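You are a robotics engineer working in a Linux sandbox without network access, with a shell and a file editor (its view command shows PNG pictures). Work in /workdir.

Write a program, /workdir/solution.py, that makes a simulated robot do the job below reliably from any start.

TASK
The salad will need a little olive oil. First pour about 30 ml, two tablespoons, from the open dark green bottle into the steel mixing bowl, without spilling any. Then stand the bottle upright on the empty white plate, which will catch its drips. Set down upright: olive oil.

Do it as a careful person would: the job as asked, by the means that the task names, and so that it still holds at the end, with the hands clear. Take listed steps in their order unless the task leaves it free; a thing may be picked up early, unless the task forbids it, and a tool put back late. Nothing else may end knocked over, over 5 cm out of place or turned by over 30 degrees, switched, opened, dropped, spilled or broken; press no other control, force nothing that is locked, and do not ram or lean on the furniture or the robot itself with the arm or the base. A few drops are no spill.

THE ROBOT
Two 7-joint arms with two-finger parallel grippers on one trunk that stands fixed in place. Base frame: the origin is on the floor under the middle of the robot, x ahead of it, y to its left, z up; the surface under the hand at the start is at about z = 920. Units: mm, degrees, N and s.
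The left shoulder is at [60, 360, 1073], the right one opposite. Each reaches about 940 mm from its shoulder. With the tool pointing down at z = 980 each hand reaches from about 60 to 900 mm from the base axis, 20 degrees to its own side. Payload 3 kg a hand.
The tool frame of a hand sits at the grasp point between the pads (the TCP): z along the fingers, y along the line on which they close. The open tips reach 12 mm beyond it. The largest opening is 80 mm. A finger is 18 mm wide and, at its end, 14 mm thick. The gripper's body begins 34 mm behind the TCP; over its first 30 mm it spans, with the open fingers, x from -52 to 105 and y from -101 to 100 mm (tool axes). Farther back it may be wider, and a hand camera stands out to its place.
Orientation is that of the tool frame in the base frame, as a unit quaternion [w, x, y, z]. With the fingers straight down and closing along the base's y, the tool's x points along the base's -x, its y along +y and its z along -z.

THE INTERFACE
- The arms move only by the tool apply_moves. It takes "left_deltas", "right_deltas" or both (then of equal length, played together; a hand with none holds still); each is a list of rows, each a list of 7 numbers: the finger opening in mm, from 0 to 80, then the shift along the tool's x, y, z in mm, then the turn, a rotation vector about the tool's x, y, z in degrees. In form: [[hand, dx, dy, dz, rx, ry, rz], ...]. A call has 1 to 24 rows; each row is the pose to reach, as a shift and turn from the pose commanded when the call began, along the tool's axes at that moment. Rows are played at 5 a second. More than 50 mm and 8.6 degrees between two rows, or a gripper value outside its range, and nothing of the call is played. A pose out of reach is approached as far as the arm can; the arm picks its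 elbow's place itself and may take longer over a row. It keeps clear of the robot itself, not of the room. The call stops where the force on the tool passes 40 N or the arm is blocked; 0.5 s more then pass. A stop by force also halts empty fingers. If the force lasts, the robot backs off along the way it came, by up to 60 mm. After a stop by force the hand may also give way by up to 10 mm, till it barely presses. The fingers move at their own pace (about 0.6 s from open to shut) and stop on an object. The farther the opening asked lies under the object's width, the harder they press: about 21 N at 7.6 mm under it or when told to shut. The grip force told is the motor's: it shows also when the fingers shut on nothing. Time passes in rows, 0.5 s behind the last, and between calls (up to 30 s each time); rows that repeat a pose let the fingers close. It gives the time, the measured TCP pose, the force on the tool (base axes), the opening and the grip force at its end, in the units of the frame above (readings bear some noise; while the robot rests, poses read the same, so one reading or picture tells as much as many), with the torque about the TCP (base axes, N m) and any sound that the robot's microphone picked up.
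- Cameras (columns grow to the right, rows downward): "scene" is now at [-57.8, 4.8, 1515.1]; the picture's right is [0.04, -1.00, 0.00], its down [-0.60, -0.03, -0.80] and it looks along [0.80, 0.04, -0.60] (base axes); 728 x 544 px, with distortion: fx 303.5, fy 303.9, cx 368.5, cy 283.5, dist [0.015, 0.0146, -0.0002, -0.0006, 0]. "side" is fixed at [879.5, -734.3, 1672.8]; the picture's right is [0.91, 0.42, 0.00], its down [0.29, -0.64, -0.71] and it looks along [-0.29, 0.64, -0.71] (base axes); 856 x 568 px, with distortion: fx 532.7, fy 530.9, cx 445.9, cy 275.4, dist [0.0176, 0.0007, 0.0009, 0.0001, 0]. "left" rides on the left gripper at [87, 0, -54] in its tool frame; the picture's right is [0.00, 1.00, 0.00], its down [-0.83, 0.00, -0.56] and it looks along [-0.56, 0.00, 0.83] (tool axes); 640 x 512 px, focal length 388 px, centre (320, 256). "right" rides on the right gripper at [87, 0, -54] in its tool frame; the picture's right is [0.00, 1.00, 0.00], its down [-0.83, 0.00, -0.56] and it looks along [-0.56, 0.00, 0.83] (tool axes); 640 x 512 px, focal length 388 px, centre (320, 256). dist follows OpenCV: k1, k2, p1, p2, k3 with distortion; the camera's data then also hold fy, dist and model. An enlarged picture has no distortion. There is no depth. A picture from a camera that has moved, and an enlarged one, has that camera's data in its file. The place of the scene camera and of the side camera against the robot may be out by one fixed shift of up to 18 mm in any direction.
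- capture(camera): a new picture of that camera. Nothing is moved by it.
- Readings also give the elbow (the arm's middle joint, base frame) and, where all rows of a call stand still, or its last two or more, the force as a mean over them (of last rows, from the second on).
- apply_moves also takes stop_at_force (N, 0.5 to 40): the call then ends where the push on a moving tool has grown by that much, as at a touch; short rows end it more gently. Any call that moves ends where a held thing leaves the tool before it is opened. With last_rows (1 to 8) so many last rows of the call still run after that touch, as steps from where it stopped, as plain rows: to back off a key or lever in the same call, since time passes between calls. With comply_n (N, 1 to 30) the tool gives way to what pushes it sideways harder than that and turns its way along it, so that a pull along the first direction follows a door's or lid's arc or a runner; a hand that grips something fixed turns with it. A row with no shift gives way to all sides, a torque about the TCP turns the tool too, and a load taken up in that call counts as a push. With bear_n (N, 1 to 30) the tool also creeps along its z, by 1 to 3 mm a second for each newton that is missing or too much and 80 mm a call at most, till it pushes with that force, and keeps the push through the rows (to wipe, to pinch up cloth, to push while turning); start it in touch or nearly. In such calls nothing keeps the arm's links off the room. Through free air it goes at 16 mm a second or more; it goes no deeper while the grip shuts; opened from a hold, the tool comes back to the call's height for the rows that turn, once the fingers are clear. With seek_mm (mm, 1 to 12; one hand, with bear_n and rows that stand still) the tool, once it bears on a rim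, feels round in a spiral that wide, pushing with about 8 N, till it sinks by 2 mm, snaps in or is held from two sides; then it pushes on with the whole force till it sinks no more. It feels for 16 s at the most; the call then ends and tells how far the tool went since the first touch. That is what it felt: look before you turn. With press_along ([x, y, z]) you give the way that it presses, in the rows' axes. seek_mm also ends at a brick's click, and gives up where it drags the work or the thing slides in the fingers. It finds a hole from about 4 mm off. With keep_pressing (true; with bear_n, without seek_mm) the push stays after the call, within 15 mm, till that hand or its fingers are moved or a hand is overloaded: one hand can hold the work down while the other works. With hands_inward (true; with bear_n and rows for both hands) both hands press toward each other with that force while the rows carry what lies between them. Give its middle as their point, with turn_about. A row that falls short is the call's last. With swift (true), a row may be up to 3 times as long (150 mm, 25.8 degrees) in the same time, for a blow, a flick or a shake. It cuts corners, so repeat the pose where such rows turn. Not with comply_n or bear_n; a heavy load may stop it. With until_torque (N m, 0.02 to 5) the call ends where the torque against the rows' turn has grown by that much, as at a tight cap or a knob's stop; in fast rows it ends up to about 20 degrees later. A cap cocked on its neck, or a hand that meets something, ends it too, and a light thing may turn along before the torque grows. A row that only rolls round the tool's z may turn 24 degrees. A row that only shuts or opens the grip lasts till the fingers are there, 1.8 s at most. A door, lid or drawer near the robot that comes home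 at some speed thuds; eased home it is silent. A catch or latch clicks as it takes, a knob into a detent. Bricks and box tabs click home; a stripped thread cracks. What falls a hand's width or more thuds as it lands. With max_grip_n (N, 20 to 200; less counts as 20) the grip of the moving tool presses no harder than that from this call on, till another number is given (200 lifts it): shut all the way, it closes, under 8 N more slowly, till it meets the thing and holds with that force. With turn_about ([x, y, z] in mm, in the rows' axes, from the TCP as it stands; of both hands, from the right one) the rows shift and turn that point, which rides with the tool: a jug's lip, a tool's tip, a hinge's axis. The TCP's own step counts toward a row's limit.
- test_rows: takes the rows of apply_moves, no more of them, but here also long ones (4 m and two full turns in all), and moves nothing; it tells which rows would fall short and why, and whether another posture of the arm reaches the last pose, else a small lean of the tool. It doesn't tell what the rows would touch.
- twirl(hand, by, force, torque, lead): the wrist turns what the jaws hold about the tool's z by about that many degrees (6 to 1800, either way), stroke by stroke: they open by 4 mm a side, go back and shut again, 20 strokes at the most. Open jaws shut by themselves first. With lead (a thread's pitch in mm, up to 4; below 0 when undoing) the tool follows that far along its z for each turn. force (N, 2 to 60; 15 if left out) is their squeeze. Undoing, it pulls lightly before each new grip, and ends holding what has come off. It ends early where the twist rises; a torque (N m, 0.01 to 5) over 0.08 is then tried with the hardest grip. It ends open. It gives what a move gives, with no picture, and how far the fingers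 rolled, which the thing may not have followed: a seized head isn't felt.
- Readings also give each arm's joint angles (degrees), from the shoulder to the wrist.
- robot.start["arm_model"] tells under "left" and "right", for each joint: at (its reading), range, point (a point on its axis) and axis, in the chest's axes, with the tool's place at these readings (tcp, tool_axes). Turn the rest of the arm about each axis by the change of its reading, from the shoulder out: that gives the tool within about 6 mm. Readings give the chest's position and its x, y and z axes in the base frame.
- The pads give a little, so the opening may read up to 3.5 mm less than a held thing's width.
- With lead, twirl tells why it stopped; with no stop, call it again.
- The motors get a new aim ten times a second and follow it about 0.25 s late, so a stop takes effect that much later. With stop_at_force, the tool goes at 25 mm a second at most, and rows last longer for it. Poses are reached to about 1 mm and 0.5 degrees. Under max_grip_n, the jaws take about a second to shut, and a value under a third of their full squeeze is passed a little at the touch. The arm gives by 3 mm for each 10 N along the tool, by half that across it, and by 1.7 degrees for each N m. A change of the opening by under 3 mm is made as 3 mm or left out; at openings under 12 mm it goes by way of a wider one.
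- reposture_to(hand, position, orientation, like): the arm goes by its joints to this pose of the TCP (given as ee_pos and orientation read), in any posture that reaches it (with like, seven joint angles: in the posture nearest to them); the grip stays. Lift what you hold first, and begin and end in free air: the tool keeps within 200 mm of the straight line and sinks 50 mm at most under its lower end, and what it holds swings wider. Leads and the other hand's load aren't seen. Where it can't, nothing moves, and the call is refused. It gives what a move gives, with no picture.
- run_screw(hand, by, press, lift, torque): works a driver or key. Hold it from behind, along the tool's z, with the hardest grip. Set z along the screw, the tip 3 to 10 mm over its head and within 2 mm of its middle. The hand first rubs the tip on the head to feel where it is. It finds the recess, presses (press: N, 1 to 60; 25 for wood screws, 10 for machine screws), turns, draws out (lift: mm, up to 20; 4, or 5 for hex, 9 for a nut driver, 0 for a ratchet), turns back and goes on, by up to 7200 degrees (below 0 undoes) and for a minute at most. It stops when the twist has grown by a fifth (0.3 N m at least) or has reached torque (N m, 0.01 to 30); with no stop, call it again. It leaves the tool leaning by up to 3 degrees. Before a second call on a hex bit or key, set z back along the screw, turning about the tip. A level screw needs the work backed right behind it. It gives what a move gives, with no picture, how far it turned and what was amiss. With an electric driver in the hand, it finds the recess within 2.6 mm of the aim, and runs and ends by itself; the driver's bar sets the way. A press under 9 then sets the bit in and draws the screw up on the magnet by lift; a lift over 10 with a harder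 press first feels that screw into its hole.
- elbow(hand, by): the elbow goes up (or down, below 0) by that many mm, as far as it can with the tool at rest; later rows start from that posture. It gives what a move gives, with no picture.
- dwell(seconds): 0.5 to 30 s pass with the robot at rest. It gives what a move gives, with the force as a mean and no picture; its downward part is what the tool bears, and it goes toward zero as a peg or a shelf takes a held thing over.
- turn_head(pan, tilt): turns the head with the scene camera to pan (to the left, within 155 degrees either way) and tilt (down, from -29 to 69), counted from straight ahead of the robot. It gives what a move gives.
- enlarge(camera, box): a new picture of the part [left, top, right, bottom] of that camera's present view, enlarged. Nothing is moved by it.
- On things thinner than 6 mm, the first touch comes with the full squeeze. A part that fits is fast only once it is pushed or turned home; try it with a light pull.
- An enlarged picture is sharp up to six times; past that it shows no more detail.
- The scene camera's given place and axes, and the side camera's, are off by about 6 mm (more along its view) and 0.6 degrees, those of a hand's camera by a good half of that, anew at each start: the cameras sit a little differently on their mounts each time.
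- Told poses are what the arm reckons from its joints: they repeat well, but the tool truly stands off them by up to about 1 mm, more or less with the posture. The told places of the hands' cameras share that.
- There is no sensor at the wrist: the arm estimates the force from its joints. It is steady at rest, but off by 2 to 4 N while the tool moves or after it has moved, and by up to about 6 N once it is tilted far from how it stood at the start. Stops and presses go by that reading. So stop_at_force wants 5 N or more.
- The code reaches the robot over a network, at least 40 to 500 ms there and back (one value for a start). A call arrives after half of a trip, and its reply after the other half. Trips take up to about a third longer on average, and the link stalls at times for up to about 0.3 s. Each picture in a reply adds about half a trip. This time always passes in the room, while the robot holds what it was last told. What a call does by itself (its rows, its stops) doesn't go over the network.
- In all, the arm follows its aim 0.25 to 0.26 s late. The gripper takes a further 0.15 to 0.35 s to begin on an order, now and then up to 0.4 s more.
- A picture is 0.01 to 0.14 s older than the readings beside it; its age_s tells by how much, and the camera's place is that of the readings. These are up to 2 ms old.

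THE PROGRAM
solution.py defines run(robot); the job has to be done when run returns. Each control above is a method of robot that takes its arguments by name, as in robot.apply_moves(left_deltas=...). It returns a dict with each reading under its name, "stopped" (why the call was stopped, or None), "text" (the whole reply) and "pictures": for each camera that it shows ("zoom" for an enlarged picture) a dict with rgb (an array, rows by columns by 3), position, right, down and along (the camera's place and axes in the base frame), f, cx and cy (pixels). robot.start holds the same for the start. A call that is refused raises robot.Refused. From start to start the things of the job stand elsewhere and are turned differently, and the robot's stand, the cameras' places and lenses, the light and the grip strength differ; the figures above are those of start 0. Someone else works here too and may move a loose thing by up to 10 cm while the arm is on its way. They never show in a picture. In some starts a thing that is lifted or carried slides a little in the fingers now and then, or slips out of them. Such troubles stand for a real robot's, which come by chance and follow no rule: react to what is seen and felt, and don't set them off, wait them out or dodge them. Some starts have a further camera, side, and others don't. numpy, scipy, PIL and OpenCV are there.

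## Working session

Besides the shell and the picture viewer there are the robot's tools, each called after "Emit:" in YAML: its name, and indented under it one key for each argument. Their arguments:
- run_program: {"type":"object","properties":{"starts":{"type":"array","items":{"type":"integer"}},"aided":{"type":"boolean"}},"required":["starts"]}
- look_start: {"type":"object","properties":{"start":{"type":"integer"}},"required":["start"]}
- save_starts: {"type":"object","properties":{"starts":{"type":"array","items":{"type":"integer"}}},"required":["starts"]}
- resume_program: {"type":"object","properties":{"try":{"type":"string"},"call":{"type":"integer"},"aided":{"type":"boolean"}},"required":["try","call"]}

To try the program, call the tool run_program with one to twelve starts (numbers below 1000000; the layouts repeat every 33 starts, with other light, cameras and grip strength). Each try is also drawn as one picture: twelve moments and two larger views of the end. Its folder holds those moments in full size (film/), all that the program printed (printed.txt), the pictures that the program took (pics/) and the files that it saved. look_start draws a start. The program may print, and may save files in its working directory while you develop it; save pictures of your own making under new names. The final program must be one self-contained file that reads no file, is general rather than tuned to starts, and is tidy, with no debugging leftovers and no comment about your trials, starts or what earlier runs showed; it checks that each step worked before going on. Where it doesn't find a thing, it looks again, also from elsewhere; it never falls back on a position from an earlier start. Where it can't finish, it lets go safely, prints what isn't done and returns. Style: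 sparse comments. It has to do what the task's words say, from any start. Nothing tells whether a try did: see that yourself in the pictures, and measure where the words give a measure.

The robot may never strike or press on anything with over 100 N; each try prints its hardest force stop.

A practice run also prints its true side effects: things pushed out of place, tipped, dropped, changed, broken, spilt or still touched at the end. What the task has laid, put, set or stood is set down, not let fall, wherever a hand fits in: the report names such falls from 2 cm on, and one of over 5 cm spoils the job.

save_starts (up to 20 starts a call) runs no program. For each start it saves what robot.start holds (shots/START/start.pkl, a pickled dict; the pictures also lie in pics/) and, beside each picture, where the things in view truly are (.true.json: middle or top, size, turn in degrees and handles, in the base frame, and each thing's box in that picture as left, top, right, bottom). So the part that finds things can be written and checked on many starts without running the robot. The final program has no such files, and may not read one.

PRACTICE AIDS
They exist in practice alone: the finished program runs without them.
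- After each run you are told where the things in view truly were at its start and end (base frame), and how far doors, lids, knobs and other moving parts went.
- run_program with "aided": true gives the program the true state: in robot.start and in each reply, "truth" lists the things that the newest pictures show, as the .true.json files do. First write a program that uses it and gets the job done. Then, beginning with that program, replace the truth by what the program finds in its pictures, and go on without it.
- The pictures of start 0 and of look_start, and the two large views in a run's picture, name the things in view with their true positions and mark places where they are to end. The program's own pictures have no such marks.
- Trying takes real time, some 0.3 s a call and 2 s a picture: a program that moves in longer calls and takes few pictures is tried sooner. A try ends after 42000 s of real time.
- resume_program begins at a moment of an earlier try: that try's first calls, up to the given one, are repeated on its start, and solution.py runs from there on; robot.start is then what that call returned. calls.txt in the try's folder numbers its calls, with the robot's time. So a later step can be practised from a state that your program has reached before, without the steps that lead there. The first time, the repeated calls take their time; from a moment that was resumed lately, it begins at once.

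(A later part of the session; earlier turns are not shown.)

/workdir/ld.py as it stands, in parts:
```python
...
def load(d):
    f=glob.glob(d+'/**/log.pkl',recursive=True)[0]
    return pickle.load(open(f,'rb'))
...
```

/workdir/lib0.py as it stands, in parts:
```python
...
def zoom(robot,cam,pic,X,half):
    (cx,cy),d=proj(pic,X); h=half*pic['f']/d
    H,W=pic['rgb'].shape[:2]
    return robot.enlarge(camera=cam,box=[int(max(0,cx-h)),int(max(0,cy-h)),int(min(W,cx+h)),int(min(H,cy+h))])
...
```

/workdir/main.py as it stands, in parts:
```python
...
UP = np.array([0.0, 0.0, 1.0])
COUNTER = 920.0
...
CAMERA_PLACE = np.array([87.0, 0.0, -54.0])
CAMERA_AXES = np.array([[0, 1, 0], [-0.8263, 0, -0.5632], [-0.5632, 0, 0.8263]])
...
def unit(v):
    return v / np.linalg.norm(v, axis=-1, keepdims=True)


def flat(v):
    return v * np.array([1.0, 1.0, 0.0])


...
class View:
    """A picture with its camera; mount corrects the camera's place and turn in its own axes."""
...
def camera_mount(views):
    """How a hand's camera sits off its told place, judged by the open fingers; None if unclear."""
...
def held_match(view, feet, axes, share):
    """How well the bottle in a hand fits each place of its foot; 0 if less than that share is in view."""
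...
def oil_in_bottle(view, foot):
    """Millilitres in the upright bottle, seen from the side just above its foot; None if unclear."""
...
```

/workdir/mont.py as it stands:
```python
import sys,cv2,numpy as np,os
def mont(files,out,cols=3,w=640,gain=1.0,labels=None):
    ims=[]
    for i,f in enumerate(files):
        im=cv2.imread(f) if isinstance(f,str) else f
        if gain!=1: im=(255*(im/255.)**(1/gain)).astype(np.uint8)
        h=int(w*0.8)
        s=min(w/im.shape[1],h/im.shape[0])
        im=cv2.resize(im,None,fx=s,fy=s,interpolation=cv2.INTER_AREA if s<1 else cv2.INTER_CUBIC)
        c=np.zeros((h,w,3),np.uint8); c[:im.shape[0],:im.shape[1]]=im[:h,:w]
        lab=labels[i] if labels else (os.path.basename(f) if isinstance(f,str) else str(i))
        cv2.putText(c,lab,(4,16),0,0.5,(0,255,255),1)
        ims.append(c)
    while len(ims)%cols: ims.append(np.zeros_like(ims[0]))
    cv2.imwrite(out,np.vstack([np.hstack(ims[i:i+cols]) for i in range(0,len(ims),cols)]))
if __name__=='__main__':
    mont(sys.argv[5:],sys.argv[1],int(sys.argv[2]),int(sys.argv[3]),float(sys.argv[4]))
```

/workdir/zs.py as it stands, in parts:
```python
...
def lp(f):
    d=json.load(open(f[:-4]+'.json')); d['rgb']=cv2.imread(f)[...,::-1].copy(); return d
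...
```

Emit:
run_program:
  starts: [53,106,500,7001,123456]

```text
start 53: the program ran to its end; ended at 188 s after 137 calls; force stops 0; side effects: none; picture: runs/024_start53/film.png
truly, at the start (base frame, mm): olive oil bottle middle [794.0, -103.0, 1034.0], turned -53.0 degrees; steel mixing bowl middle [817.0, -342.0, 955.0], turned -22.0 degrees; salad plate middle [563.0, 200.0, 932.0], turned -77.0 degrees
truly, at the end (base frame, mm): olive oil bottle middle [564.0, 196.0, 1040.0], turned -17.0 degrees; steel mixing bowl middle [817.0, -342.0, 955.0], turned -22.0 degrees; salad plate middle [563.0, 200.0, 932.0], turned -77.0 degrees; tall glass middle [730.0, 535.0, 995.0], turned -90.0 degrees
truly, parts that move: top end island unit drawer slides from 0 (shut) to 475 (open) mm: 0 at the start, 0 to 0 on the way, 0 at the end; second end island unit drawer slides from 0 (shut) to 475 (open) mm: 0 at the start, 0 to 0 on the way, 0 at the end
Poured 28 ml; the bottle stands on the plate.

start 106: the program ran to its end; ended at 121 s after 110 calls; force stops 0; side effects: none; picture: runs/024_start106/film.png
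truly, at the start (base frame, mm): olive oil bottle middle [856.0, 2.0, 1034.0], turned 172.0 degrees; steel mixing bowl middle [835.0, -341.0, 955.0], turned 52.0 degrees; salad plate middle [570.0, 71.0, 932.0], turned 24.0 degrees
truly, at the end (base frame, mm): olive oil bottle middle [574.0, 73.0, 1040.0], turned -172.0 degrees; steel mixing bowl middle [835.0, -341.0, 955.0], turned 52.0 degrees; salad plate middle [570.0, 71.0, 932.0], turned 24.0 degrees; tall glass middle [780.0, 485.0, 995.0], turned -90.0 degrees
truly, parts that move: top end island unit drawer slides from 0 (shut) to 475 (open) mm: 0 at the start, 0 to 0 on the way, 0 at the end; second end island unit drawer slides from 0 (shut) to 475 (open) mm: 0 at the start, 0 to 0 on the way, 0 at the end
Poured 28 ml; the bottle stands on the plate.

start 500: the program ran to its end; ended at 134 s after 112 calls; force stops 0; side effects: none; picture: runs/024_start500/film.png
truly, at the start (base frame, mm): olive oil bottle middle [838.0, 41.0, 1034.0], turned -87.0 degrees; steel mixing bowl middle [685.0, -214.0, 955.0], turned -106.0 degrees; salad plate middle [520.0, 182.0, 932.0], turned 104.0 degrees
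truly, at the end (base frame, mm): olive oil bottle middle [518.0, 181.0, 1040.0], turned -65.0 degrees; steel mixing bowl middle [685.0, -214.0, 955.0], turned -106.0 degrees; salad plate middle [520.0, 182.0, 932.0], turned 104.0 degrees; tall glass middle [730.0, 535.0, 995.0], turned -90.0 degrees
truly, parts that move: top end island unit drawer slides from 0 (shut) to 475 (open) mm: 0 at the start, 0 to 0 on the way, 0 at the end; second end island unit drawer slides from 0 (shut) to 475 (open) mm: 0 at the start, 0 to 0 on the way, 0 at the end
Poured 29 ml; the bottle stands on the plate.

start 7001: the program ran to its end; ended at 112 s after 118 calls; force stops 0; side effects: none; picture: runs/024_start7001/film.png
truly, at the start (base frame, mm): olive oil bottle middle [838.0, 41.0, 1034.0], turned -87.0 degrees; steel mixing bowl middle [685.0, -214.0, 955.0], turned -106.0 degrees; salad plate middle [520.0, 182.0, 932.0], turned 104.0 degrees; tall glass middle [730.0, 535.0, 995.0], turned -90.0 degrees
truly, at the end (base frame, mm): olive oil bottle middle [518.0, 179.0, 1040.0], turned -65.0 degrees; steel mixing bowl middle [685.0, -214.0, 955.0], turned -106.0 degrees; salad plate middle [520.0, 182.0, 932.0], turned 104.0 degrees; tall glass middle [730.0, 535.0, 995.0], turned -90.0 degrees
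truly, parts that move: top end island unit drawer slides from 0 (shut) to 475 (open) mm: 0 at the start, 0 to 0 on the way, 0 at the end; second end island unit drawer slides from 0 (shut) to 475 (open) mm: 0 at the start, 0 to 0 on the way, 0 at the end
Poured 31 ml; the bottle stands on the plate.

start 123456: the program ran to its end; ended at 136 s after 149 calls; force stops 0; side effects: none; picture: runs/024_start123456/film.png
truly, at the start (base frame, mm): olive oil bottle middle [872.0, 10.0, 1034.0], turned 108.0 degrees; steel mixing bowl middle [753.0, -356.0, 955.0], turned -80.0 degrees; salad plate middle [617.0, 74.0, 932.0], turned 69.0 degrees
truly, at the end (base frame, mm): olive oil bottle middle [613.0, 70.0, 1040.0], turned 126.0 degrees; steel mixing bowl middle [753.0, -356.0, 955.0], turned -80.0 degrees; salad plate middle [617.0, 74.0, 932.0], turned 69.0 degrees; tall glass middle [730.0, 485.0, 995.0], turned -90.0 degrees; bottle cap middle [894.0, 603.0, 1121.0], turned -65.0 degrees; lemon middle [800.0, 420.0, 948.0], turned -50.0 degrees
truly, parts that move: top end island unit drawer slides from 0 (shut) to 475 (open) mm: 0 at the start, 0 to 0 on the way, 0 at the end
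Poured 28 ml; the bottle stands on the plate.
```

```bash
cd /workdir && cat > audit.py <<'EOF'
import sys,glob,json
from zs import *
import main; main.dbg=lambda *a:None
from multiprocessing import Pool as MP
def one(r):
    P=f'runs/{r}/pics/'; rights=sorted(glob.glob(P+'*_right.png')); lefts=sorted(glob.glob(P+'*_left.png'))
    mr=camera_mount([View(lp(f)) for f in rights[:2]]); ml=camera_mount([View(lp(f)) for f in lefts[:2]])
    num=lambda f:int(f.split('/')[-1][:3]); ln={num(f):f for f in lefts}; seq=[]
    for f in rights[2:]:
        raw=View(lp(f)); axes=raw.axes.T@CAMERA_AXES; place=raw.eye-axes@CAMERA_PLACE
        if num(f)+1 in ln and f!=rights[-1]:
            H=np.arange(86,min(171,place[2]-COUNTER+8),2.5); feet=place+6.5*axes[:,2]-np.outer(H,UP)
            m=held_match(View(lp(f),mr),feet,axes,.1)+held_match(View(lp(ln[num(f)+1]),ml),feet,axes,.6)
            seq.append('%.0f'%H[m.argmax()])
        else: seq.append('z%.0f'%(place[2]-COUNTER))
    lev=[[]]; was=False; tint=[]
    for f in sorted(glob.glob(P+'*zoom.png')):
        a=json.load(open(f[:-4]+'.json'))['along']; prev=[l for l in lefts if l<f][-1]
        if a[2]>-0.4:
            if was: lev.append([])
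            was=False; raw=View(lp(prev)); x=oil_in_bottle(View(lp(f),ml),raw.eye-22*UP+350*unit(flat(raw.axes[2]))); lev[-1].append(x and round(float(x),1))
        else: was=True; tint.append(f)
    return r,' '.join(seq),lev,tint[-1],rights[-1]
if __name__=='__main__':
    R=[d[5:] for d in sorted(glob.glob('runs/02[234]_*'))]
    with MP() as p: D=p.map(one,R)
    for d in D: print(d[0],'|',d[1],'|',d[2])
    open('pools.txt','w').write(' '.join(d[3] for d in D[6:])); open('ends.txt','w').write(' '.join(d[4] for d in D[6:]))
EOF
python3 audit.py 2>/dev/null; python3 mont.py m.png 6 300 0.7 $(cat pools.txt) $(cat ends.txt)
```

```text
022_start20 | z225 z96 z96 z96 z95 96 96 96 96 96 96 96 98 98 98 z242 | [[206.3, 204.7], [172.0, 168.3, 168.4, 171.0, 170.0, 170.9]]
022_start21 | z226 z96 z95 z96 z96 98 98 98 98 101 104 104 104 106 z252 | [[216.1, 213.7, 217.9, 216.2], [187.7, 188.2]]
022_start22 | z225 z96 z96 z96 z95 z220 96 96 96 94 96 96 96 z241 | [[214.6, 214.7], [185.1, 185.5]]
022_start23 | z226 z96 z96 z96 z96 96 96 96 96 96 96 96 96 z243 | [[205.9, 205.9], [175.3, 175.5]]
022_start24 | z225 z96 z96 z96 z96 96 96 98 96 z207 96 96 96 z244 | [[203.3, 204.0], [176.3, 176.1]]
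022_start25 | z226 z95 z95 z96 z95 96 96 96 96 96 94 94 94 z242 | [[169.5, 170.0], [139.7, 139.9]]
023_start26 | z226 z96 z96 z96 z96 101 101 101 114 116 114 114 116 z266 | [[194.4, 194.4, 194.4], [162.0, 162.0, 161.9]]
023_start27 | z226 z96 z95 z96 z96 98 98 98 96 98 98 98 98 z242 | [[165.6, 165.0, 164.8], [136.6, 136.4, 136.4]]
023_start28 | z225 z96 z96 z95 z95 96 96 96 96 96 96 96 96 z243 | [[163.8, 165.9, 164.8], [134.3, 134.1, 133.5]]
023_start29 | z225 z95 z96 z95 z96 96 96 96 96 96 96 96 96 z242 | [[199.3, 199.4, 199.3], [168.7, 168.7, 168.6]]
023_start30 | z225 z96 z96 z96 z96 z226 z96 z95 z96 z96 106 106 106 116 121 121 118 121 z269 | [[174.5, 174.5, 174.5], [145.2, 145.1, 145.2]]
023_start31 | z226 z97 z96 z96 z96 96 96 94 96 z203 96 96 96 z241 | [[215.2, 215.1, 215.3], [187.0, 187.6, 187.9]]
023_start32 | z226 z96 z96 z96 z96 96 98 96 96 94 91 91 96 z243 | [[160.6, 160.5, 161.0], [129.6, 129.2, 129.1]]
024_start106 | z226 z96 z96 z96 z97 98 98 98 98 98 98 98 98 z243 | [[210.6, 210.5, 210.5], [182.3, 182.3, 182.3]]
024_start123456 | z226 z96 z96 z96 z96 128 128 128 z225 z96 z95 z96 z96 96 104 111 114 116 114 114 116 z261 | [[162.9, 162.8, 162.8], [134.1, 135.0, 133.9]]
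024_start500 | z226 z96 z95 z97 z96 96 96 96 96 96 96 96 96 z242 | [[216.0, 215.9, 216.0], [186.3, 186.1, 186.1]]
024_start53 | z226 z96 z96 z97 z96 128 128 128 z226 z96 z96 z96 z95 96 96 96 96 96 96 96 96 z243 | [[209.1, 209.0, 209.0], [180.7, 180.9, 180.9]]
024_start7001 | z226 z96 z95 z96 z96 96 96 96 96 96 94 94 96 z242 | [[166.8, 166.4, 166.4], [136.0, 135.7, 135.8]]
```

View /workdir/m.png

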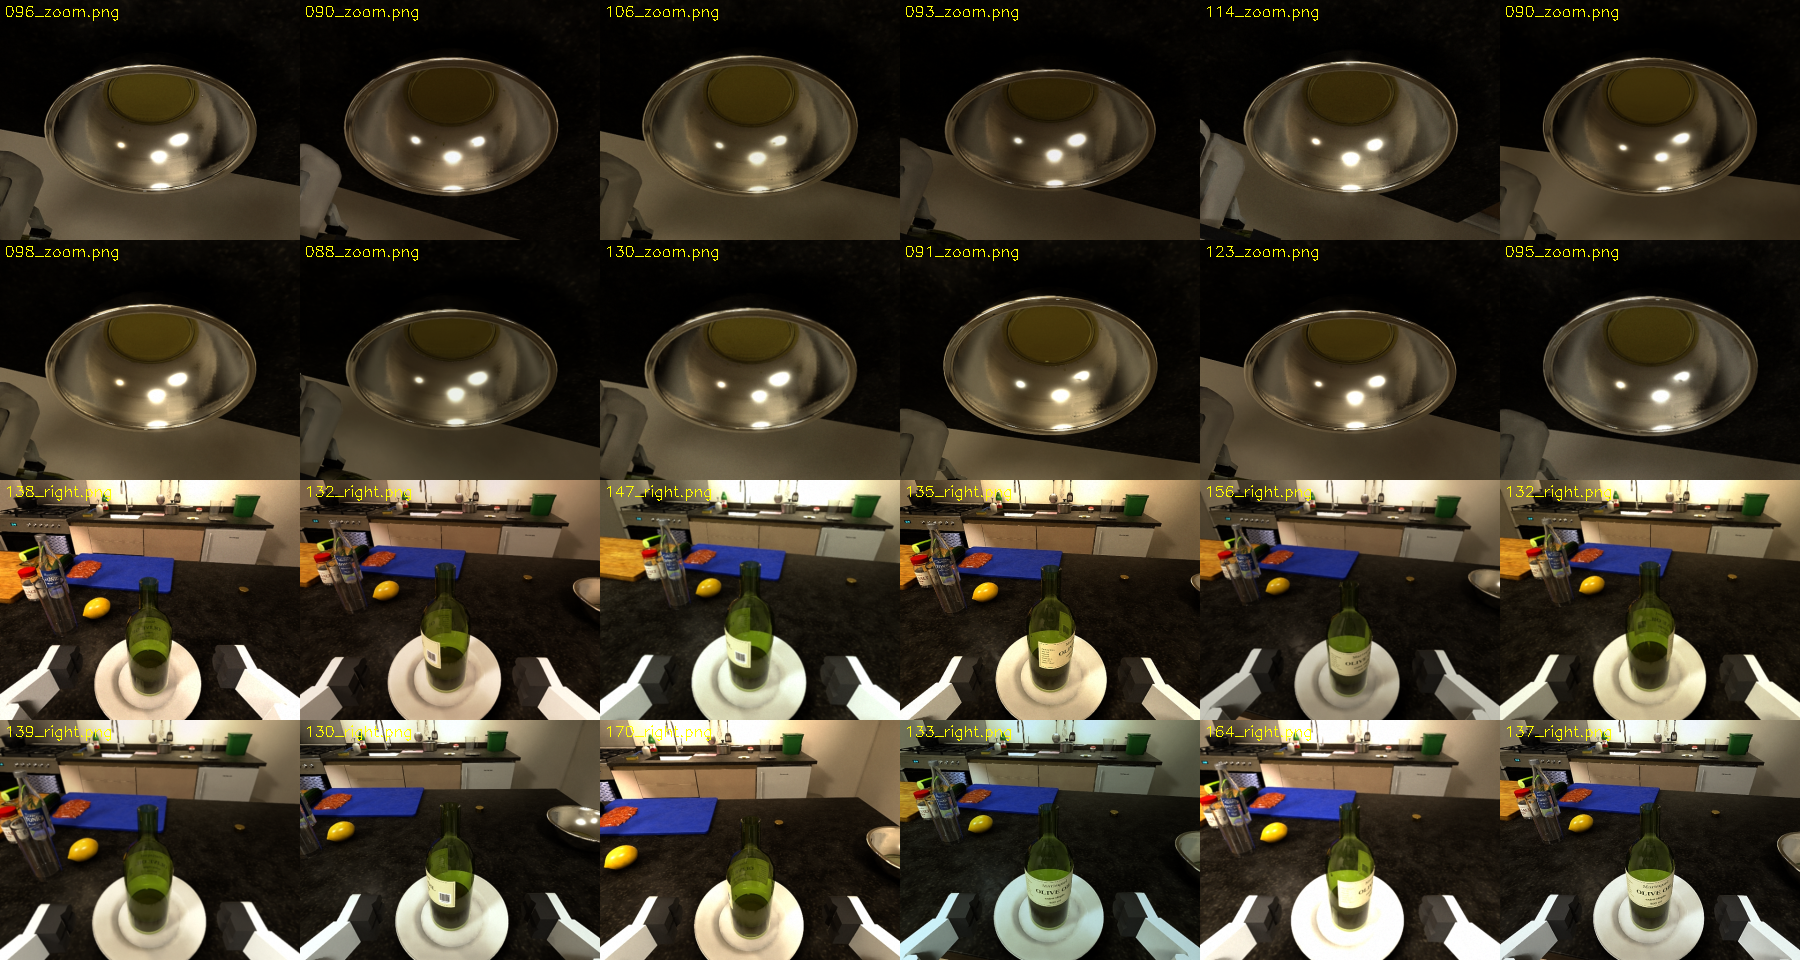

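```bash
cd /workdir && sed -n 17,34p runs/023_start30/calls.txt; ls runs/023_start30/film runs/023_start30; R=($(ls runs/023_start30/pics/*_right.png)); F=($(ls runs/023_start30/film/*.png)); python3 mont.py m.png 3 520 0.8 ${R[6]} ${R[7]} ${R[11]} ${F[1]} ${F[2]} ${F[3]}; md5sum solution.py; grep -n "#" solution.py
```

```text
17 26.1 s apply_moves
18 28.4 s apply_moves
19 28.8 s capture
20 31.0 s apply_moves
21 33.1 s apply_moves
22 35.5 s apply_moves
23 37.7 s apply_moves
24 39.6 s apply_moves
25 40.0 s test_rows
26 41.4 s apply_moves
27 43.0 s apply_moves
28 44.6 s apply_moves
29 44.9 s capture
30 47.4 s apply_moves
31 47.7 s capture
32 50.8 s apply_moves
33 51.1 s capture
34 53.0 s apply_moves
runs/023_start30:
calls.txt
film
film.png
pics
printed.txt
solution.py

runs/023_start30/film:
00_0s.png
01_11s.png
02_31s.png
03_43s.png
04_57s.png
05_75s.png
06_85s.png
07_103s.png
08_117s.png
09_132s.png
10_155s.png
11_165s.png
d7643e5f51755737a4f5eaa364119dad  solution.py
19:                        (177.8, 15.8), (185.5, 13.5), (228, 13.5)])  # height, outer radius
21:BODY = 60.0  # fingers closer than this have no more than the bottle's neck
23:RIMS = {'bowl': (114.5, 69.0), 'plate': (105.0, 25.0)}  # radius, height
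25:ML_PER_TINT = 0.00492  # for a square millimetre of the pool
28:WRIST_HIGH = [10.0, 10.0, 20.0, 110.0, -115.0, 65.0, -55.0]  # joint angles for a level hand
29:STATION = np.array([720.0, -120.0, 1210.0])  # where the oil level is read
30:DRY_TILT = 72.0  # nothing runs out yet, but the mouth is over the bowl
31:AXIS_AHEAD = 6.5  # of the TCP; any nearer and the bottle meets the palm
34:FINGER_EDGES = np.array([  # of the white part of a fully open finger, in tool axes
44:# Geometry
91:# Pictures
151:# Outlines: outline(params) gives pixels and outward normals; strength(uv) rates edges
152:# along lines of pixels that cross the outline outward.
229:# Finding things
367:# Measuring oil
418:        return ML_PER_TINT * rings[~wall].sum() / np.sqrt(unit(view.eye - bowl)[2])  # a low view sees less
421:# The robot
518:        self.hang = self.longest_hang = 0.0  # how far the bottle's foot is under the TCP
523:    # Looking
590:    # Picking up and setting down
661:        self.longest_hang = max(hang + 12, 118)  # beyond this the pads near the bottle's shoulder
724:    # Pouring
779:        aim = WANTED_ML - (2 if self.poured > 15 else 0)  # a new stream begins with a gush
785:            if amount + 1.3 * flow > aim:  # some is still on its way
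793:        hand.wait(2)  # the last drops fall into the bowl
827:    # The plate
```

View /workdir/m.png

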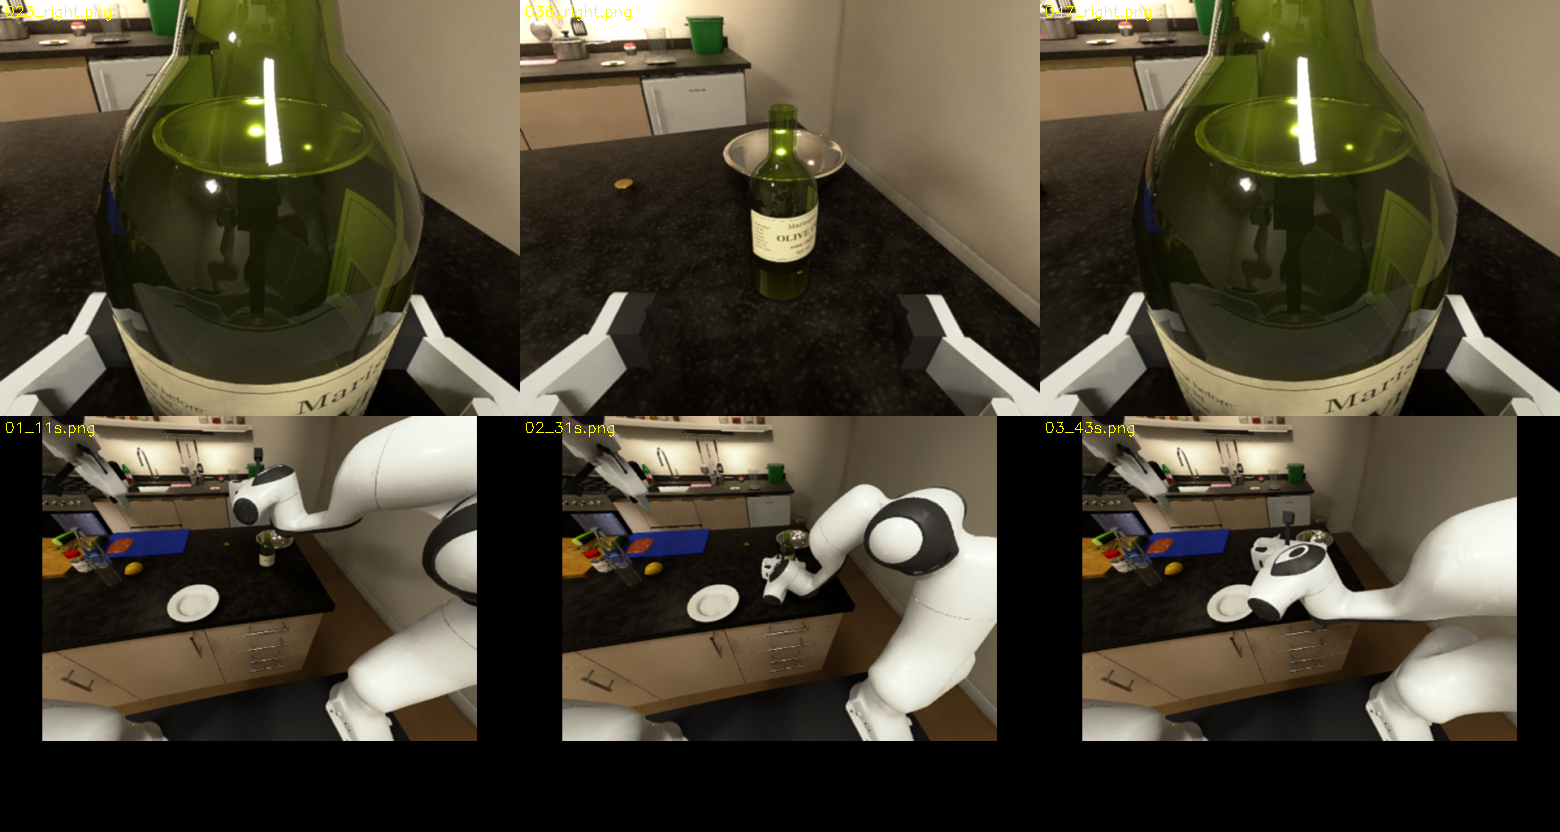

